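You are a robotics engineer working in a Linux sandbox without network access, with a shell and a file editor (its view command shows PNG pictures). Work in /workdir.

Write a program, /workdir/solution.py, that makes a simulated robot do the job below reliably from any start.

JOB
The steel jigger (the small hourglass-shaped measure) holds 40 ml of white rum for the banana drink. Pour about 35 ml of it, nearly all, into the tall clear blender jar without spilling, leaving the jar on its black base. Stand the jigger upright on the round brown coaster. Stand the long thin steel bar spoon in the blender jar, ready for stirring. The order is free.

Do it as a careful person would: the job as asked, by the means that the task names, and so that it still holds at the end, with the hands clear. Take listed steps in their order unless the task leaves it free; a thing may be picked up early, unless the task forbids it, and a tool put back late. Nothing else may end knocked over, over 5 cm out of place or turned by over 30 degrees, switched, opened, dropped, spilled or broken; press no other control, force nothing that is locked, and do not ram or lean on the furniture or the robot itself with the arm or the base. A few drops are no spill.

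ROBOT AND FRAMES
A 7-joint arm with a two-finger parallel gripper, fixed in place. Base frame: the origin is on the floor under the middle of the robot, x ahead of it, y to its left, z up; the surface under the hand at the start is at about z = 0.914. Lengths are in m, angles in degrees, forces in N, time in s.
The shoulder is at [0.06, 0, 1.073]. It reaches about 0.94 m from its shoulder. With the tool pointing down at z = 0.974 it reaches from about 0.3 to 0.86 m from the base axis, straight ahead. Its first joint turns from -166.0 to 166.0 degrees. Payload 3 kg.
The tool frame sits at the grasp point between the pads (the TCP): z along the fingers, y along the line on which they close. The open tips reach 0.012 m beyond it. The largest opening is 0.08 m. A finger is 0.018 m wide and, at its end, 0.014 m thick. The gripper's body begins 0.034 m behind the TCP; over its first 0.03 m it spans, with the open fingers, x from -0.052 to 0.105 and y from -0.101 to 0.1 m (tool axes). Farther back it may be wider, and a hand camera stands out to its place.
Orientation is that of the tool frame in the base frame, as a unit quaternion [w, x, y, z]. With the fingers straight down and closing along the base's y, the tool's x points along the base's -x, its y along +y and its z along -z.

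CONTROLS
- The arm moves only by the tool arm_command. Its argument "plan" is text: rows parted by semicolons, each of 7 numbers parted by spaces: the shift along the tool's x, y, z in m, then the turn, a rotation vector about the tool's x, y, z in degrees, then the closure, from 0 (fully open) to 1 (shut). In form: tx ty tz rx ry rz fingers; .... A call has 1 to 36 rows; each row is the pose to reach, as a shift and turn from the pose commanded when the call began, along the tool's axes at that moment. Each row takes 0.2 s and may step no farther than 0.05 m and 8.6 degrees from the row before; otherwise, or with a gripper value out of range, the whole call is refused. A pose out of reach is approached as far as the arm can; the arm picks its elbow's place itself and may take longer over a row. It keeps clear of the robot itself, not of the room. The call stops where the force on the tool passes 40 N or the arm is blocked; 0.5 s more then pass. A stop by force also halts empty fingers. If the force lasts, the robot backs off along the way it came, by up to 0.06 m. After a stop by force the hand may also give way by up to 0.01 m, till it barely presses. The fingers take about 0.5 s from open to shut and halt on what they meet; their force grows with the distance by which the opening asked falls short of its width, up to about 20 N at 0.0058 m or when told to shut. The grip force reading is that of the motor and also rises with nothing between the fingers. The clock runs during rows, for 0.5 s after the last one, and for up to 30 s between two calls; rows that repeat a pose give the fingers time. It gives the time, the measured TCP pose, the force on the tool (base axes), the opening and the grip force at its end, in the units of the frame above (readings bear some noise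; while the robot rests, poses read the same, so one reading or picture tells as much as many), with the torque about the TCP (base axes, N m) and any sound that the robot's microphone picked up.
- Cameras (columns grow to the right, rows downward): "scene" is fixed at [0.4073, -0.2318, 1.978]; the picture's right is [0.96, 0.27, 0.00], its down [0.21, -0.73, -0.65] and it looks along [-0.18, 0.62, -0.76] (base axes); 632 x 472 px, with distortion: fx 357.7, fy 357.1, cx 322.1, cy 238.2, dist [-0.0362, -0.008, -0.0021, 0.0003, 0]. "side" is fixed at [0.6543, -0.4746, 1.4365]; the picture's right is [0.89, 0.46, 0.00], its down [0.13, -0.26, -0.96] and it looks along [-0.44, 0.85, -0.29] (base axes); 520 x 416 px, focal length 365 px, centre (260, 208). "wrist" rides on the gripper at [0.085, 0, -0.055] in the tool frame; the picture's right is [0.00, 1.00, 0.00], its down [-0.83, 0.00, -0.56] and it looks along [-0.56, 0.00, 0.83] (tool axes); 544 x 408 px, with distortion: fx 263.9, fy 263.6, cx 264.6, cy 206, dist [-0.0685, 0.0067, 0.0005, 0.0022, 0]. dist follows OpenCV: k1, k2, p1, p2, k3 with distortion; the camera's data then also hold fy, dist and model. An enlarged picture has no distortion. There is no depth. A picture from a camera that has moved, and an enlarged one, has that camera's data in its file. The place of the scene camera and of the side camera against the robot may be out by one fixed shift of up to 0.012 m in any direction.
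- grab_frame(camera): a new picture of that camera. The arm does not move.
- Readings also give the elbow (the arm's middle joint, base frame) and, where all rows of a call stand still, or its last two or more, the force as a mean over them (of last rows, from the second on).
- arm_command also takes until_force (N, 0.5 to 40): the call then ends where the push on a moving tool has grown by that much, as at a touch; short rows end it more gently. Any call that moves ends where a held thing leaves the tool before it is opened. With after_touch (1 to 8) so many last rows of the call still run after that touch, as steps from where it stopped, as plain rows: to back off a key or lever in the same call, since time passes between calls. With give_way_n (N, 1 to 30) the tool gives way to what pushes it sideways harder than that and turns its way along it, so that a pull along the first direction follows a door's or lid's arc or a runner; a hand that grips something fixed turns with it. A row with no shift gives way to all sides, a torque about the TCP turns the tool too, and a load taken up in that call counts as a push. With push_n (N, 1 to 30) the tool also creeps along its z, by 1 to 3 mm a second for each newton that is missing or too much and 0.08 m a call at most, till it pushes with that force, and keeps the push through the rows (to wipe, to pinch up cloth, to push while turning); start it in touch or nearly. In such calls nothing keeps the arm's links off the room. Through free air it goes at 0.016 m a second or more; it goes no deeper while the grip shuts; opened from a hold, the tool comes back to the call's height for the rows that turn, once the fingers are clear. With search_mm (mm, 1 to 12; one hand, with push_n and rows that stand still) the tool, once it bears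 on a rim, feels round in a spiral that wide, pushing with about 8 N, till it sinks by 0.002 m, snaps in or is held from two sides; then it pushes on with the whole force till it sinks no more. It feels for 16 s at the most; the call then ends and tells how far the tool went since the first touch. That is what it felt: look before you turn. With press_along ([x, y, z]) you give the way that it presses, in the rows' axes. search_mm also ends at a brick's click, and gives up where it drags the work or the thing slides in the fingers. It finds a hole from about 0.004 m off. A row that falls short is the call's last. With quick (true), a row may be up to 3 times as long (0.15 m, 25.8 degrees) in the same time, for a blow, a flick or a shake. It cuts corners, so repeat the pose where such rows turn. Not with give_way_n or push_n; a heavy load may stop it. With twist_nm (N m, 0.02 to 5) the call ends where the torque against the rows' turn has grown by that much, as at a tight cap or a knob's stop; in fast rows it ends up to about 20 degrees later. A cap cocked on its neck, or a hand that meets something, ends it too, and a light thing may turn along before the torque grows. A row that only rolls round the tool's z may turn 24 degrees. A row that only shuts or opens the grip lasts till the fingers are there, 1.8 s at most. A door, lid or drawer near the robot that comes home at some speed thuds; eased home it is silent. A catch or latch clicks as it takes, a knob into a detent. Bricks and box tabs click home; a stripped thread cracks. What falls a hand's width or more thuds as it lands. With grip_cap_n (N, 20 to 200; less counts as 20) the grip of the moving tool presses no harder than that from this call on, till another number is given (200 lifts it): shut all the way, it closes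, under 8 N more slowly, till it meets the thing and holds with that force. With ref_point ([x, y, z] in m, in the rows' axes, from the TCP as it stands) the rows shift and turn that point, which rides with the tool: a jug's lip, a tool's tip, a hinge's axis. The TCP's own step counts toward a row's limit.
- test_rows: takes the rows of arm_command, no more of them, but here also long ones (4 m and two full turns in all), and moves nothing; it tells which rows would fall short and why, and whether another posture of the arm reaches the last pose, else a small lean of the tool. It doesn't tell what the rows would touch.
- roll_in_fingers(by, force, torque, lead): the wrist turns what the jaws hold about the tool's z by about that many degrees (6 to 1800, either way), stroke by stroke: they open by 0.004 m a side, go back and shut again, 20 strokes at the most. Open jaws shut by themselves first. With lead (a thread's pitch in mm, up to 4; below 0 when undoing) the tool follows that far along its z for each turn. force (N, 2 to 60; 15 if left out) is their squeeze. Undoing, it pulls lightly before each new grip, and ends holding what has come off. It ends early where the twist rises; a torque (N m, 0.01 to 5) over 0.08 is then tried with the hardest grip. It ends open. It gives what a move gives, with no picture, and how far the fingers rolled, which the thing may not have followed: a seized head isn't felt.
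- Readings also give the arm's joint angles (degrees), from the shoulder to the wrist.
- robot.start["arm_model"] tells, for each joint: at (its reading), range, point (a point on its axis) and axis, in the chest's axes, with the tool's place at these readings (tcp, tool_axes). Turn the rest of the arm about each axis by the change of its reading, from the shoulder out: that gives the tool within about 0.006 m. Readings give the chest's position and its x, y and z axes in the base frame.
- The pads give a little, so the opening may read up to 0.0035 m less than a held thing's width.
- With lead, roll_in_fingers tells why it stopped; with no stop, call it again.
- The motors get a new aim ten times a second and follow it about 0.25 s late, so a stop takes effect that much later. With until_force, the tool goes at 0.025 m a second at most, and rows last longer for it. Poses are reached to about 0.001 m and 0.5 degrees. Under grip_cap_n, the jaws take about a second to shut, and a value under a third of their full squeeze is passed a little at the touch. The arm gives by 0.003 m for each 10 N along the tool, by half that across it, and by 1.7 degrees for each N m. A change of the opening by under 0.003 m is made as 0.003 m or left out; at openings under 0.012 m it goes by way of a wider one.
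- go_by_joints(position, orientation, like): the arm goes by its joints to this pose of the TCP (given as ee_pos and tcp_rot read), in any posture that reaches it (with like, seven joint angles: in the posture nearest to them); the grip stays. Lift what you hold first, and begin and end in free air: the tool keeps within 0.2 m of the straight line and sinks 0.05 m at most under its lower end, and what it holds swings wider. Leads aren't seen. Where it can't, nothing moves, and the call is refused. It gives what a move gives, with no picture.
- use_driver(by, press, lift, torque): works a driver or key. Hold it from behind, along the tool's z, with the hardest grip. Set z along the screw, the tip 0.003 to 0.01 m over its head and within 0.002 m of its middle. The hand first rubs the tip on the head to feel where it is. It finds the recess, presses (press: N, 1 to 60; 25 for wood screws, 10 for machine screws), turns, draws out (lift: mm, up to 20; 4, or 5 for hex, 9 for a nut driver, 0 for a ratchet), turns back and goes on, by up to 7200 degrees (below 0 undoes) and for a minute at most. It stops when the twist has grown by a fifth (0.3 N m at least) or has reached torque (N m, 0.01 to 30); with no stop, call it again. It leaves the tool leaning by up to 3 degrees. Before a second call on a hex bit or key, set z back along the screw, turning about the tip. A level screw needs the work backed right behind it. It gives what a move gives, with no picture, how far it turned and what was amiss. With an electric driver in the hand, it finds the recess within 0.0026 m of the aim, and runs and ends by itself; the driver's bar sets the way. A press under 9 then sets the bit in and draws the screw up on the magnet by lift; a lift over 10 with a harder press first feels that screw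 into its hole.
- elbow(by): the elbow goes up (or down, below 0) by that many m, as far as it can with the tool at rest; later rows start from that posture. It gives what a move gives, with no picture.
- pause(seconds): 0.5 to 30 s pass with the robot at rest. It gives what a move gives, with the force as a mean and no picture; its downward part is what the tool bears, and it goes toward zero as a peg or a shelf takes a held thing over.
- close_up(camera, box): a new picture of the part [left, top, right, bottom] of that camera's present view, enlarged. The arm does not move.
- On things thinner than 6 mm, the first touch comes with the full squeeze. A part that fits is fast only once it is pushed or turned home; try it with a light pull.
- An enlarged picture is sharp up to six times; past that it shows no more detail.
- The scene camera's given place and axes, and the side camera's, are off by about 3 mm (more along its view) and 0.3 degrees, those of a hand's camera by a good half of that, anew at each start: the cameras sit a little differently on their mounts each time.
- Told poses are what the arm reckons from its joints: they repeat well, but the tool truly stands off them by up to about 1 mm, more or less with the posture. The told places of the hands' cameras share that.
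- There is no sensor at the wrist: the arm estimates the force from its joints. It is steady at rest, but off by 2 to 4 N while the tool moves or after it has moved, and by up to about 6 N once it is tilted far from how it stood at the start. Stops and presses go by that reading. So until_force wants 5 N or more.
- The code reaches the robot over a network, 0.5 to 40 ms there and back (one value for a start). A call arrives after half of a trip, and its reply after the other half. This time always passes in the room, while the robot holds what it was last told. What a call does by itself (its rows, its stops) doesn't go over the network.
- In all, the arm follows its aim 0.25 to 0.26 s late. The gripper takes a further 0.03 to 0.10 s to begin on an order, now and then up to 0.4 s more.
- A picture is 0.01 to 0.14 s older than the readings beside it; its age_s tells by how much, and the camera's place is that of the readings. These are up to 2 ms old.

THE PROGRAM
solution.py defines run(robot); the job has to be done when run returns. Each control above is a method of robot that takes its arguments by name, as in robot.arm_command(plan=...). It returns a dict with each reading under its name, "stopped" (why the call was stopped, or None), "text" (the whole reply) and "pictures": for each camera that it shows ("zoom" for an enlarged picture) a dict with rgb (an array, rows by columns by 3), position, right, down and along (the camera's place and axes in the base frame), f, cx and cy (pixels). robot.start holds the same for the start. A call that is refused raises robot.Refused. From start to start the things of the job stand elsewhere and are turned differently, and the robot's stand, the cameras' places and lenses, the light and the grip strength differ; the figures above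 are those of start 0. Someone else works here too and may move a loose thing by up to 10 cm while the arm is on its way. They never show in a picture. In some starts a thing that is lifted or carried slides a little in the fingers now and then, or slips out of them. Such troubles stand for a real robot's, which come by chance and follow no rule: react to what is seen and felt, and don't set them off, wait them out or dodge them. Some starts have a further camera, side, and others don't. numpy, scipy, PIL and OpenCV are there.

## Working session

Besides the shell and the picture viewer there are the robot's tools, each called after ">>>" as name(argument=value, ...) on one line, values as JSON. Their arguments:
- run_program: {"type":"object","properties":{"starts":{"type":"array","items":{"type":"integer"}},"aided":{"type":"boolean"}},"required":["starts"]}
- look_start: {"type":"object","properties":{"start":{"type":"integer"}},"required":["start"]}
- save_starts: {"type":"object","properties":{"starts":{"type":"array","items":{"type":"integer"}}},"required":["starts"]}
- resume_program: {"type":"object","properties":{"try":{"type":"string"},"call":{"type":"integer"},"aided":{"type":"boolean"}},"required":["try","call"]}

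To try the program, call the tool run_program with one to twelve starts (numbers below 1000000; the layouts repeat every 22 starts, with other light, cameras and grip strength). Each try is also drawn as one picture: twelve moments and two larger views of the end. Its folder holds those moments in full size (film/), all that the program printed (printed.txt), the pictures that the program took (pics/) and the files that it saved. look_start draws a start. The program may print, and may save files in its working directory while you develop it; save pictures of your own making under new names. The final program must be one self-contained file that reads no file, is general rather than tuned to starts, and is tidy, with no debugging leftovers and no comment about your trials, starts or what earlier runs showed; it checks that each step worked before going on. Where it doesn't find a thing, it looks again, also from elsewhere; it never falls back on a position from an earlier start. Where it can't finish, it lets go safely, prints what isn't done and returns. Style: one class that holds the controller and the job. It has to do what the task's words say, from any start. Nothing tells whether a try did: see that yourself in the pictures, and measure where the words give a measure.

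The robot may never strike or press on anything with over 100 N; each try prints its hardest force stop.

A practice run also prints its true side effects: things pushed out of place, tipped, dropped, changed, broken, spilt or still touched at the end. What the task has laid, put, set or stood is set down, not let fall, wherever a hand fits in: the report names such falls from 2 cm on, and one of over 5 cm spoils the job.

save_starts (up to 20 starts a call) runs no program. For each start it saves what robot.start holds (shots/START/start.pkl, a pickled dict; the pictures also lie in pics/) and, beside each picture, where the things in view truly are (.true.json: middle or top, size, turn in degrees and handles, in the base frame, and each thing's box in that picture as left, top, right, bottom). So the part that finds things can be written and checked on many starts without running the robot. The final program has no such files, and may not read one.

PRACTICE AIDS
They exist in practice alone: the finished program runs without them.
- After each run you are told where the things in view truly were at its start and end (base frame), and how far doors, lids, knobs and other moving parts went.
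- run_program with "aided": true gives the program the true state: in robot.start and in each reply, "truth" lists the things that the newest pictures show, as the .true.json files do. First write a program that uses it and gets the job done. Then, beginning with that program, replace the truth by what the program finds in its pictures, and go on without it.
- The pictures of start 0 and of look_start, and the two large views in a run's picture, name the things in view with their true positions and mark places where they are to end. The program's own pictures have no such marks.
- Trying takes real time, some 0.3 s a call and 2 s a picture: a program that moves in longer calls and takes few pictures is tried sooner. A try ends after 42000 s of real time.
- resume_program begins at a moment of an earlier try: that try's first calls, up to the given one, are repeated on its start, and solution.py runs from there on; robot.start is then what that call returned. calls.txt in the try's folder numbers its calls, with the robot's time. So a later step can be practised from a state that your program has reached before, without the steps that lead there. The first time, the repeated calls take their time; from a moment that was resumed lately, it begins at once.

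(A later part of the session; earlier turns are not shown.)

View /workdir/view/s.jpg

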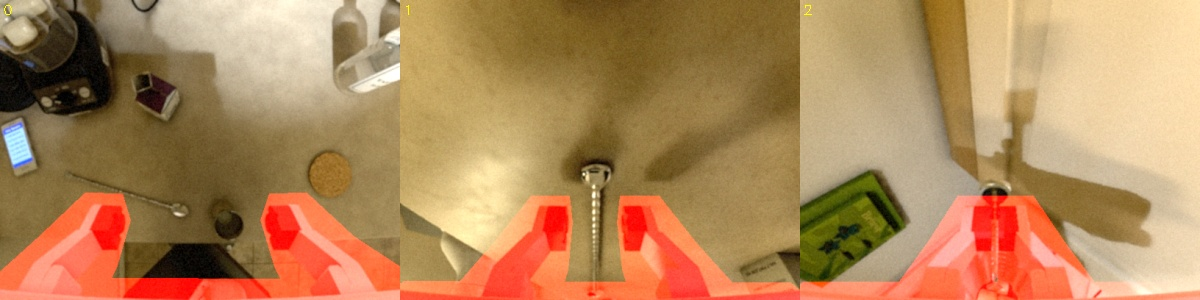

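```bash
cd /workdir && ls && ls src dev && cat src/a_head.py src/b_geo.py
```

```text
dev
pics
runs
shots
solution.py
src
start0
view
dev:
aid.py
e1.py
e2.py
e3.py
e4.py
e5.py
geo.py
kin.py
m1.py
m2.py
m3.py
m4.py
m5.py
m6.py
m7.py
m8.py
mkaid.sh
mont.py
off.py
par.py
show.py
st0.py
summ.py
vis.py
xlib.py

src:
a_head.py
b_geo.py
c_see.py
d_plan.py
e_move.py
"""Pour the jigger into the blender jar, stand it on the coaster, stand the spoon in the jar.

Lengths are in metres and angles in radians unless a name says otherwise.
A pose is a 4 x 4 matrix in the base frame.
"""
from collections import namedtuple
from itertools import product

import cv2
import numpy as np
from scipy import ndimage, optimize
from scipy.sparse.csgraph import dijkstra
from scipy.spatial.distance import cdist
from scipy.spatial.transform import Rotation

DEG = np.pi / 180
EX, EY, UP = np.eye(3)

COUNTER_Z = 0.914
FULL_OPENING = 0.08
OWN_SPACE = 0.46  # how far from the shoulder the air over the counter is taken to be free

# Shapes of the things. Heights count from the counter.
JIGGER_HEIGHT, JIGGER_RIM, JIGGER_FOOT = 0.093, 0.025, 0.021
WAIST_HEIGHT, WAIST_RADIUS = 0.039, 0.0145
JAR_HEIGHT, JAR_RIM = 0.341, 0.073
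JAR_FLOOR_HEIGHT, JAR_FLOOR_RADIUS = 0.157, 0.048
COASTER_HEIGHT, COASTER_RADIUS = 0.006, 0.05
SPOON_LENGTH, SHAFT_HEIGHT = 0.29, 0.003

# Balls (x, y, z, radius) that cover the hand, in tool axes.
HAND_BALLS = np.array(
    [(0, y, z, r) for y in np.linspace(-0.078, 0.078, 5) for z, r in ((-0.056, 0.023), (-0.085, 0.029))]
    + [(x, y, -0.042, 0.008) for x in (-0.012, 0.012) for y in np.linspace(-0.094, 0.094, 11)]
    + [(-0.048, y, z, 0.004) for y in (-0.013, 0.013) for z in (-0.049, -0.08)]
    + [(0, 0, z, 0.046) for z in (-0.135, -0.175, -0.215, -0.255)]
    + [(0.092, 0, -0.067, 0.022), (0, -0.065, -0.13, 0.034), (0, 0.072, -0.115, 0.025)])

# Sections of a finger in tool axes: z, half its width, and how far it reaches out from its pad's face.
FINGER_SECTIONS = [(0.014, 0.011, -0.002, 0.018), (-0.012, 0.012, -0.002, 0.026), (-0.04, 0.014, 0.004, 0.036)]

# The hand camera's place in tool axes, and the angle by which it looks down on the fingers.
CAMERA_PLACE, CAMERA_DIP = np.array([0.085, 0, -0.055]), 34 * DEG

# Balls that cover the arm, by the joint that carries them: offsets from that joint's
# point with all joints at zero.
LINK_BALLS = {
    2: [(0, 0, -0.17, 0.065), (0, 0, -0.07, 0.065), (0.04, 0.03, -0.03, 0.06), (0.0825, 0.06, 0, 0.058)],
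    3: [(0, 0, 0, 0.058), (0, -0.06, 0, 0.058), (-0.04, -0.03, 0.03, 0.06), (-0.0825, 0, 0.08, 0.062)],
    4: [(0, 0, -0.23, 0.062), (0, 0.04, -0.18, 0.052), (0, 0.08, -0.13, 0.035), (0, 0.09, -0.07, 0.038),
        (0, 0.075, 0, 0.056), (0, 0.03, 0, 0.052)],
    5: [(0, 0, 0, 0.052), (-0.045, -0.005, 0, 0.05)],
}

# An upright solid: a rectangle (middle, heading, half sizes) grown by a radius, between two heights.
Solid = namedtuple("Solid", "x y yaw half_x half_y radius bottom top")

# A way to do part of the job: its first and last joint angles, its legs (arrays of poses),
# the least room that it leaves (1 is ample, 0 is none) and its cost.
Plan = namedtuple("Plan", "first last legs room cost")

# A picture with its camera's data. The image holds the logarithms of red, green and blue.
View = namedtuple("View", "position axes focal centre lens image mask")

MAST = [Solid(-0.17, 0.17, 0, 0, 0, 0.035, 0.6, 1.6), Solid(-0.135, 0.165, 0, 0, 0, 0.118, 1.47, 1.62)]
COLUMN = [Solid(0.06, 0, 0, 0, 0, 0.1, 0.6, 1.16)]


class Unfinished(Exception):
    """A step of the job can't be done."""


# ---------------------------------------------------------------- geometry

def unit(v):
    return v / np.linalg.norm(v, axis=-1, keepdims=True)


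def level(azimuth):
    """The level direction at an azimuth."""
    return np.stack([np.cos(azimuth), np.sin(azimuth), np.zeros_like(azimuth, float)], -1)


def azimuth_of(v):
    return np.arctan2(v[..., 1], v[..., 0])


def above(point, height):
    """The point at a height over the counter, straight above or under the given one."""
    return np.array([point[0], point[1], COUNTER_Z + height])


def turn(vector):
    """Rotation matrices from rotation vectors."""
    vector = np.asarray(vector, float)
    return Rotation.from_rotvec(vector.reshape(-1, 3)).as_matrix().reshape(vector.shape + (3,))


def turn_vector(matrix):
    return Rotation.from_matrix(matrix.reshape(-1, 3, 3)).as_rotvec().reshape(matrix.shape[:-1])


def pose(position, axes=np.eye(3)):
    result = np.eye(4)
    result[:3, :3], result[:3, 3] = axes, position
    return result


def shifted(start, shift):
    return pose(start[:3, 3] + shift, start[:3, :3])


def apply(frame, points):
    return np.asarray(points) @ frame[:3, :3].T + frame[:3, 3]


def aimed(azimuth, pitch):
    """Tool axes with the fingers along an azimuth, pitched down, and the camera on top."""
    along = np.cos(pitch) * level(azimuth) - np.sin(pitch) * UP
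    across = level(azimuth - np.pi / 2)
    return np.column_stack([np.cross(across, along), across, along])


def viewing(eye, azimuth, dip):
    """The tool's pose that has the hand camera at a point, looking along an azimuth and down."""
    axes = aimed(azimuth, dip - CAMERA_DIP)
    return pose(eye - axes @ CAMERA_PLACE, axes)


def between(start, end, step, angle):
    """Poses from start (left out) to end, at most a step and an angle apart. Takes stacks too."""
    shift = end[..., :3, 3] - start[..., :3, 3]
    spin = turn_vector(end[..., :3, :3] @ np.swapaxes(start[..., :3, :3], -1, -2))
    count = int(max(np.linalg.norm(shift, axis=-1).max() / step, np.linalg.norm(spin, axis=-1).max() / angle)) + 1
    share = np.arange(1, count + 1) / count
    poses = np.repeat(start[None], count, 0)
    poses[..., :3, 3] += np.multiply.outer(share, shift)
    poses[..., :3, :3] = turn(np.multiply.outer(share, spin)) @ start[..., :3, :3]
    return poses


def post(point, radius, height):
    """A round solid that stands on the counter."""
    return Solid(point[0], point[1], 0, 0, 0, radius, 0, COUNTER_Z + height)


def gap(centres, radii, solids):
    """The least distance between sets of balls (..., n, 3) and solids."""
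    x, y, z = (np.ascontiguousarray(centres[..., i], np.float32) for i in range(3))
    least = np.full(x.shape, 1, np.float32)
    for s in np.array(solids, np.float32).reshape(-1, 8):
        s = Solid(*s)
        dx, dy, cos, sin = x - s.x, y - s.y, np.cos(s.yaw), np.sin(s.yaw)
        u = np.maximum(np.abs(dx * cos + dy * sin) - s.half_x, 0)
        v = np.maximum(np.abs(dy * cos - dx * sin) - s.half_y, 0)
        side, over = np.sqrt(u * u + v * v) - s.radius, np.maximum(s.bottom - z, z - s.top)
        outside = np.sqrt(np.maximum(side, 0) ** 2 + np.maximum(over, 0) ** 2)
        least = np.minimum(least, outside + np.minimum(np.maximum(side, over), 0))
    return (least - radii).min(-1)


def hand_balls(opening):
    fingers = [(0, side * (opening / 2 + out), z, r) for side in (-1, 1)
               for out, z, r in ((0.007, 0, 0.012), (0.018, -0.022, 0.012))]
    return np.vstack([HAND_BALLS, fingers])


def jigger_balls(held):
    """Balls that cover the jigger, given its pose in the tool frame."""
    return np.array([(*apply(held, height * UP), radius) for height, radius in ((0.009, 0.023), (0.08, 0.028))])


def spoon_balls(held):
    """Balls that cover the spoon, given its pose (from the bowl's tip, z up the shaft) in the tool frame."""
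    return np.array([(*apply(held, along * UP), 0.014) for along in np.linspace(0.014, SPOON_LENGTH - 0.01, 12)])
```

```bash
cd /workdir && cat src/c_see.py src/d_plan.py src/e_move.py
```

```text
# ---------------------------------------------------------------- pictures

def project(view, points):
    """The pixels of points in a view; far outside the picture for points that it can't show."""
    x, y, z = np.moveaxis((np.asarray(points, np.float32) - view.position) @ view.axes, -1, 0)
    z = np.maximum(z, 1e-4)
    x, y = np.clip(x / z, -2, 2), np.clip(y / z, -2, 2)
    k1, k2, p1, p2, k3 = view.lens
    r = x * x + y * y
    stretch = np.where(r < 3, 1 + r * (k1 + r * (k2 + r * k3)), 9)
    bent = [x * stretch + 2 * p1 * x * y + p2 * (r + 2 * x * x), y * stretch + 2 * p2 * x * y + p1 * (r + 2 * y * y)]
    return (np.stack(bent, -1) * view.focal + view.centre).astype(np.float32)


def view_of(picture, hidden=()):
    """A view of a picture. The hulls of the hidden sets of points are masked."""
    image = np.log(picture["rgb"].astype(np.float32) + 8)
    view = View(np.float32(picture["position"]), np.float32([picture[k] for k in ("right", "down", "along")]).T,
                np.float32([picture["f"], picture.get("fy", picture["f"])]),
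                np.float32([picture["cx"], picture["cy"]]) - 0.5, np.float32(picture.get("dist", [0] * 5)),
                image, np.ones(image.shape[:2], np.uint8))
    for points in hidden:
        cv2.fillConvexPoly(view.mask, cv2.convexHull(project(view, points).astype(np.int32)), 0)
    return view


def hand_outlines(tool, opening):
    """Sets of points whose hulls cover what the hand camera sees of the hand."""
    parts = [list(product((0.022, -0.03), np.linspace(-0.06, 0.06, 7), (-0.033, -0.05)))]
    for side in (-1, 1):
        rings = [[(x, side * (opening / 2 + out), z) for x in (-half, half) for out in (inner, outer)]
                 for z, half, inner, outer in FINGER_SECTIONS]
        parts += [a + b for a, b in zip(rings, rings[1:])]
    return [apply(tool, part) for part in parts]


def sheet(middle, half_x, half_y, cell, heading=0.0):
    """A level grid of points; its columns count along the heading."""
    x, y = (np.arange(-round(half / cell), round(half / cell) + 1) * cell for half in (half_x, half_y))
    return middle + x[None, :, None] * level(heading) + y[:, None, None] * level(heading + np.pi / 2)


def blur(image, sigma):
    return cv2.GaussianBlur(np.float32(image), (0, 0), sigma)


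def seen_on(view, points):
    """The colours that a view shows at a grid of points, and where it shows any."""
    pixels = project(view, points)
    valid = cv2.remap(view.mask, pixels, None, cv2.INTER_NEAREST) > 0
    spacing = np.linalg.norm(np.diff(pixels, axis=0), axis=2)[valid[1:]]
    image = blur(view.image, max(0.3, 0.45 * np.median(spacing))) if len(spacing) else view.image
    return cv2.remap(image, pixels, None, cv2.INTER_LINEAR, borderMode=cv2.BORDER_REPLICATE), valid


def edge_field(views, points):
    """How plainly, and which way, edges run at a grid of points: the length is up to 1, and the
    angle is twice that of the edge's normal. Also gives how many views show each point."""
    field, count = np.zeros(points.shape[:2], np.complex64), np.zeros(points.shape[:2], np.float32)
    for view in views:
        colours, valid = seen_on(view, points)
        if valid.any():
            dy, dx = np.gradient(blur(colours, 0.7), axis=(0, 1))
            power = (dx * dx + dy * dy).sum(2)
            field += valid * ((dx + 1j * dy) ** 2).sum(2) / (power + 3 * np.median(power[valid]) + 1e-6)
            count += valid
    return field, count


def correlate(image, kernel):
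    return cv2.filter2D(np.float32(image), -1, np.float32(kernel), borderType=cv2.BORDER_CONSTANT)


def ring(radius, width):
    """A ring's weights, which sum to 1, and the angles round it. Sizes are in cells."""
    steps = np.arange(-int(radius + 3 * width), int(radius + 3 * width) + 1)
    places = steps + 1j * steps[:, None]
    weights = np.exp(-((abs(places) - radius) / width) ** 2 / 2)
    return weights / weights.sum(), np.angle(places)


def circle_scores(views, points, radius):
    """How well the views show a level circle round each point of a grid, from 0 to 1."""
    field, count = edge_field(views, points)
    weights, angles = ring(radius / np.linalg.norm(points[0, 1] - points[0, 0]), 0.7)
    votes = correlate(field.real, weights * np.cos(2 * angles)) + correlate(field.imag, weights * np.sin(2 * angles))
    return votes / np.maximum(correlate(count, weights), max(0.7, 0.45 * len(views)))


def disc_contrasts(views, points, radius):
    """By how much the colours of a level disc round each point of a grid differ from those about it."""
    colours, valid = (np.array(part) for part in zip(*(seen_on(view, points) for view in views)))
    total, count = (colours * valid[..., None]).sum(0), valid.sum(0)
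    cells = radius / np.linalg.norm(points[0, 1] - points[0, 0])
    inner, outer = (correlate(total, weights) / (correlate(count, weights)[..., None] + 1e-3)
                    for weights in (ring(0.7 * cells, 0.12 * cells)[0], ring(1.25 * cells, 0.1 * cells)[0]))
    return inner - outer


def peak(scores, points):
    """The point of a grid where the scores are highest, and the score there."""
    row, column = np.unravel_index(scores.argmax(), scores.shape)
    near = np.s_[max(row - 1, 0):row + 2, max(column - 1, 0):column + 2]
    weights = scores[near] - scores[near].min() + 1e-9
    return np.tensordot(weights, points[near]) / weights.sum(), float(scores[row, column])
    # ------------------------------------------------------------ the arm's model

    def read_arm_model(self, start):
        """Turn the told model back to all joints at zero."""
        model = start["arm_model"]
        points = np.array(model["point"] + [model["tcp"]]) + start["chest position"]
        axes = unit(np.array(model["axis"], float))
        for i, angle in enumerate(np.radians(model["at"])):
            back = turn(-angle * axes[i])
            points[i + 1:] = (points[i + 1:] - points[i]) @ back.T + points[i]
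            axes[i + 1:] = axes[i + 1:] @ back.T
        self.shoulder, self.links, self.axes = points[0], np.diff(points, axis=0), axes
        self.low, self.high = np.radians(model["range"]).T

    def forward(self, joints):
        """For n sets of joint angles: the tool's poses, the joints' points and the links' rotations."""
        spin, point = np.eye(3), np.tile(self.shoulder, (len(joints), 1))
        points, spins = [], []
        for angle, axis, link in zip(joints.T[:, :, None, None], self.axes, self.links):
            cross = np.cross(np.eye(3), axis)
            spin = spin @ (np.eye(3) + np.sin(angle) * cross + (1 - np.cos(angle)) * (cross @ cross))
            points.append(point)
            spins.append(spin)
            point = point + spin @ link
        tool = np.tile(np.eye(4), (len(joints), 1, 1))
        tool[:, :3, :3], tool[:, :3, 3] = spin, point
        return tool, np.stack(points, 1), np.stack(spins, 1)

    def solve(self, joints, goals, rounds):
        """Reach poses with the least joint motion, as the arm does. Also gives what was last missing."""
        for _ in range(rounds):
            tool, points, spins = self.forward(joints)
            axes = np.einsum("nkij,kj->nki", spins, self.axes)
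            rates = np.concatenate([np.cross(axes, tool[:, None, :3, 3] - points), axes], 2)
            twist = np.cross(tool[:, :3, :3], goals[:, :3, :3], axis=1).sum(2) / 2
            sine = np.linalg.norm(twist, axis=1) + 1e-12
            cosine = ((tool[:, :3, :3] * goals[:, :3, :3]).sum((1, 2)) - 1) / 2
            error = np.hstack([goals[:, :3, 3] - tool[:, :3, 3], twist * (np.arctan2(sine, cosine) / sine)[:, None]])
            step = (rates @ np.linalg.solve(rates.transpose(0, 2, 1) @ rates + 2e-4 * np.eye(6), error[..., None]))[..., 0]
            step /= np.maximum(1, np.abs(step).max(1, keepdims=True) / 0.5)
            joints = np.clip(joints + step, self.low, self.high)
        return joints, np.linalg.norm(error, axis=1)

    def placed(self, joints, balls):
        """For n sets of joint angles: the links' rotations and the centres of the hand's and the arm's balls."""
        tool, points, spins = self.forward(joints)
        hand = balls[:, :3] @ tool[:, :3, :3].transpose(0, 2, 1) + tool[:, None, :3, 3]
        arm = np.concatenate([np.array(b)[:, :3] @ spins[:, i].transpose(0, 2, 1) + points[:, None, i]
                              for i, b in LINK_BALLS.items()], 1)
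        return spins, hand, arm

    def room(self, joints, balls, solids):
        """How freely the arm stands, from the solids, itself and its joints' ends: 1 is ample, 0 is touching."""
        spins, hand, arm = self.placed(joints, balls)
        radii = np.vstack(list(LINK_BALLS.values()))[:, 3]
        sideways = 0.07 * spins[:, 0, :, 1]
        body = np.concatenate([arm[:, [0, 1, 8, 9]], self.shoulder + np.stack([sideways, -sideways], 1)], 1)
        outer, outer_radii = np.concatenate([hand, arm[:, -4:]], 1), np.r_[balls[:, 3], radii[-4:]]
        squares = (outer ** 2).sum(2)[:, None] + (body ** 2).sum(2)[..., None] - 2 * body @ outer.transpose(0, 2, 1)
        own = (np.sqrt(np.abs(squares.min(1))) - outer_radii).min(1) - 0.07
        free = np.min([gap(hand, balls[:, 3], solids + MAST + COLUMN), gap(arm, radii + 0.004, solids + MAST), own], 0)
        spare = np.minimum(joints - self.low, self.high - joints).min(1)
        unstretched = joints[:, 3] - 32 * DEG
        return np.minimum(np.minimum(free / 0.015, np.minimum(spare, unstretched) / (12 * DEG)), 1)

    # ------------------------------------------------------------ planning

    def begin_plans(self, goals, balls, solids, seeds=24):
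        """Plans that only hold a first posture: the different ones that reach each (cost, pose)."""
        costs, poses = (np.repeat(np.array(part), seeds, 0) for part in zip(*goals))
        joints = self.random.uniform(self.low, self.high, (len(poses), 7))
        joints[:, :3] *= 0.5
        joints[:, 0] += azimuth_of(poses[:, :3, 3] - self.shoulder)
        joints[::seeds] = self.joints
        joints, missing = self.solve(joints, poses, 30)
        rooms = np.where(missing < 1e-3, self.room(joints, balls, solids), -1)
        different = {(i // seeds, *np.round(joints[i] / 0.5)): i for i in np.argsort(rooms) if rooms[i] > 0}
        return [Plan(joints[i], joints[i], [poses[i][None]], rooms[i], costs[i]) for i in different.values()]

    def extend(self, plans, options, balls, solids, keep=60):
        """Add to each plan each of its options (cost, poses) that the arm can follow; the best come first."""
        pairs = [(plan, cost, np.array(leg)) for plan in plans for cost, leg in options(plan)]
        if not pairs:
            return []
        keys = np.array([[plan.legs[-1][-1], *leg] for plan, _, leg in pairs])
        joints = np.array([plan.last for plan, _, _ in pairs])
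        rooms = np.array([plan.room for plan, _, _ in pairs], float)
        costs = np.array([plan.cost + cost for plan, cost, _ in pairs], float)
        for k in range(keys.shape[1] - 1):
            for goals in between(keys[:, k], keys[:, k + 1], 0.03, 10 * DEG):
                live = np.flatnonzero(rooms > 0)
                if not len(live):
                    return []
                reached, missing = self.solve(joints[live], goals[live], 3)
                stride = np.abs(reached - joints[live]).max(1)
                rooms[live] = np.min([rooms[live], self.room(reached, balls, solids), 3 - stride / (10 * DEG),
                                      2 - missing / 0.001], 0)
                costs[live] += 0.02 * stride
                joints[live] = reached
        best = [i for i in np.argsort(costs - rooms) if rooms[i] > 0][:keep]
        return [Plan(pairs[i][0].first, joints[i], pairs[i][0].legs + [pairs[i][2]], rooms[i], costs[i]) for i in best]

    def staying(self):
        """The plan to start from where the arm is."""
        return [Plan(self.joints, self.joints, [self.aim[None]], 1.0, 0.0)]

    def route(self, goal, balls, solids):
        """Joint angles to pass on a free way to a posture, or None. A tight place at either end is left at once."""
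        ends = np.array([self.joints, goal])
        end_rooms = self.room(ends, balls, solids)

        def free(joints):
            needed = (end_rooms - 0.1 + 3 * cdist(joints, ends)).min(1)
            return self.room(joints, balls, solids) >= np.minimum(needed, 1)

        def passable(a, b):
            return free(np.linspace(a, b, int(np.linalg.norm(b - a) / 0.04) + 2)).all()

        if passable(*ends):
            return ends[1:]
        for spread in (0.3, 0.6, 1.0):
            share = np.clip(self.random.uniform(-0.5, 1.5, (1500, 1)), 0, 1)
            scatter = self.random.normal(size=(1500, 7)) * self.random.uniform(0.1, spread, (1500, 1))
            nodes = ends[0] + share * (goal - ends[0]) + scatter
            nodes = np.vstack([ends, nodes[free(nodes)][:100]])
            lengths, passed = cdist(nodes, nodes) ** 2 + 0.3, set()
            for _ in range(200):
                onward = dijkstra(lengths, indices=1, return_predecessors=True)[1]
                if onward[0] < 0:
                    break
                way = [0]
                while way[-1] != 1:
                    way.append(onward[way[-1]])
                for a, b in set(zip(way, way[1:])) - passed:
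                    if not passable(nodes[a], nodes[b]):
                        lengths[a, b] = lengths[b, a] = np.inf
                        break
                    passed.add((a, b))
                else:
                    return nodes[way[1:]]
        return None

    def fence(self):
        """Solids that keep the arm near the robot, or where it is already, while the room is unknown."""
        _, hand, arm = self.placed(self.joints[None], hand_balls(self.opening))
        spread = np.vstack([hand[0], arm[0]]) - self.shoulder
        solids = []
        for azimuth in np.arange(0, 360, 30) * DEG:
            way = level(azimuth)
            reach = max(OWN_SPACE, (spread @ way).max() + 0.075)
            solids.append(Solid(*(self.shoulder + (reach + 1.1) * way)[:2], azimuth, 1, 2, 0.1, 0, 3))
            solids.append(Solid(*(self.shoulder + 1.47 * way)[:2], azimuth, 1, 2, 0.1, 0, COUNTER_Z + JAR_HEIGHT))
        return solids + [post(self.shoulder, 2, 0.11)]
    # ------------------------------------------------------------ moving

    def note(self, reply):
        """Keep the readings of a reply."""
        w, x, y, z = reply["tcp_rot"]
        self.tool = pose(reply["ee_pos"], Rotation.from_quat([x, y, z, w]).as_matrix())
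        self.joints = np.radians(reply["joint angles"])
        self.reading = reply

    def is_at(self, goal):
        off = np.linalg.inv(self.tool) @ goal
        return np.linalg.norm(off[:3, 3]) < 0.005 and np.linalg.norm(turn_vector(off[:3, :3])) < 2 * DEG

    def rows(self, poses):
        steps = np.linalg.inv(self.aim) @ np.array(poses)
        closure = np.full(len(steps), 1 - self.opening / FULL_OPENING)
        table = np.column_stack([steps[:, :3, 3], turn_vector(steps[:, :3, :3]) / DEG, closure])
        return "; ".join(" ".join(f"{value:.5f}" for value in row) for row in table)

    def command(self, poses, **settings):
        """One call of the arm. Tells whether it ran to its end."""
        reply = self.robot.arm_command(plan=self.rows(poses), **settings)
        self.note(reply)
        arrived = not reply["stopped"] and "out of reach" not in reply["text"] and self.is_at(poses[-1])
        self.aim = poses[-1] if arrived else self.tool
        return arrived

    def glide(self, keys, pace, **settings):
        """Move through poses, starting and stopping softly, at a pace (step, angle) for each row."""
        fine = 40
        keys = [self.aim, *keys]
        way = np.concatenate([between(a, b, pace[0] / fine, pace[1] / fine) for a, b in zip(keys, keys[1:])])
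        for part in np.array_split(way, len(way) // (22 * fine) + 1):
            share = np.linspace(0, 1, int(1.5 * len(part) / fine) + 3)[1:]
            picks = np.round((3 - 2 * share) * share ** 2 * (len(part) - 1)).astype(int)
            if not self.command(part[picks], **settings):
                return False
        return True

    def follow(self, keys, pace):
        """Move to each pose in turn."""
        for key in keys:
            if not self.glide([key], pace) and not self.is_at(key):
                raise Unfinished(f"the arm fell short of its aim ({self.reading['stopped'] or 'out of reach'})")

    def in_reach(self, keys):
        return "would fall short" not in self.robot.test_rows(plan=self.rows(keys))["text"]

    def grip(self, opening, **settings):
        self.opening = opening
        self.command([self.aim] * 3, **settings)
        return self.reading["opening"]

    def swing(self, goal, stride=35 * DEG):
        """Turn the joints straight to a posture, in hops. Tells whether the arm got there."""
        hops = np.linspace(self.joints, goal, int(np.abs(goal - self.joints).max() / stride) + 2)[1:]
        for joints, tool in zip(hops, self.forward(hops)[0]):
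            x, y, z, w = Rotation.from_matrix(tool[:3, :3]).as_quat().tolist()
            before = self.joints  #DBG
            try:
                self.note(self.robot.go_by_joints(position=tool[:3, 3].tolist(), orientation=[w, x, y, z],
                                                  like=np.degrees(joints).tolist()))
            except self.robot.Refused as e:
                print('REFUSED', e, np.degrees(self.joints).round(), np.degrees(joints).round())  #DBG
                return stride > 15 * DEG and self.swing(goal, 12 * DEG)
            print('HOP', *np.degrees(np.r_[before, joints, self.joints]).round(1))  #DBG
            if self.reading["stopped"]:
                self.aim = self.tool
                raise Unfinished(f"the arm was stopped on its way ({self.reading['stopped']})")
            self.aim = tool if self.is_at(tool) else self.tool
            if np.abs(self.joints - joints).max() > 15 * DEG:
                break
        return self.is_at(self.forward(goal[None])[0][0])

    def travel(self, goal, solids):
        """Take the empty hand to a posture along a free way. Tells whether it got there."""
        way = self.route(goal, hand_balls(self.opening), solids)
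        if way is None: print('NO ROUTE')  #DBG
        return way is not None and all(self.swing(joints) for joints in way)
```

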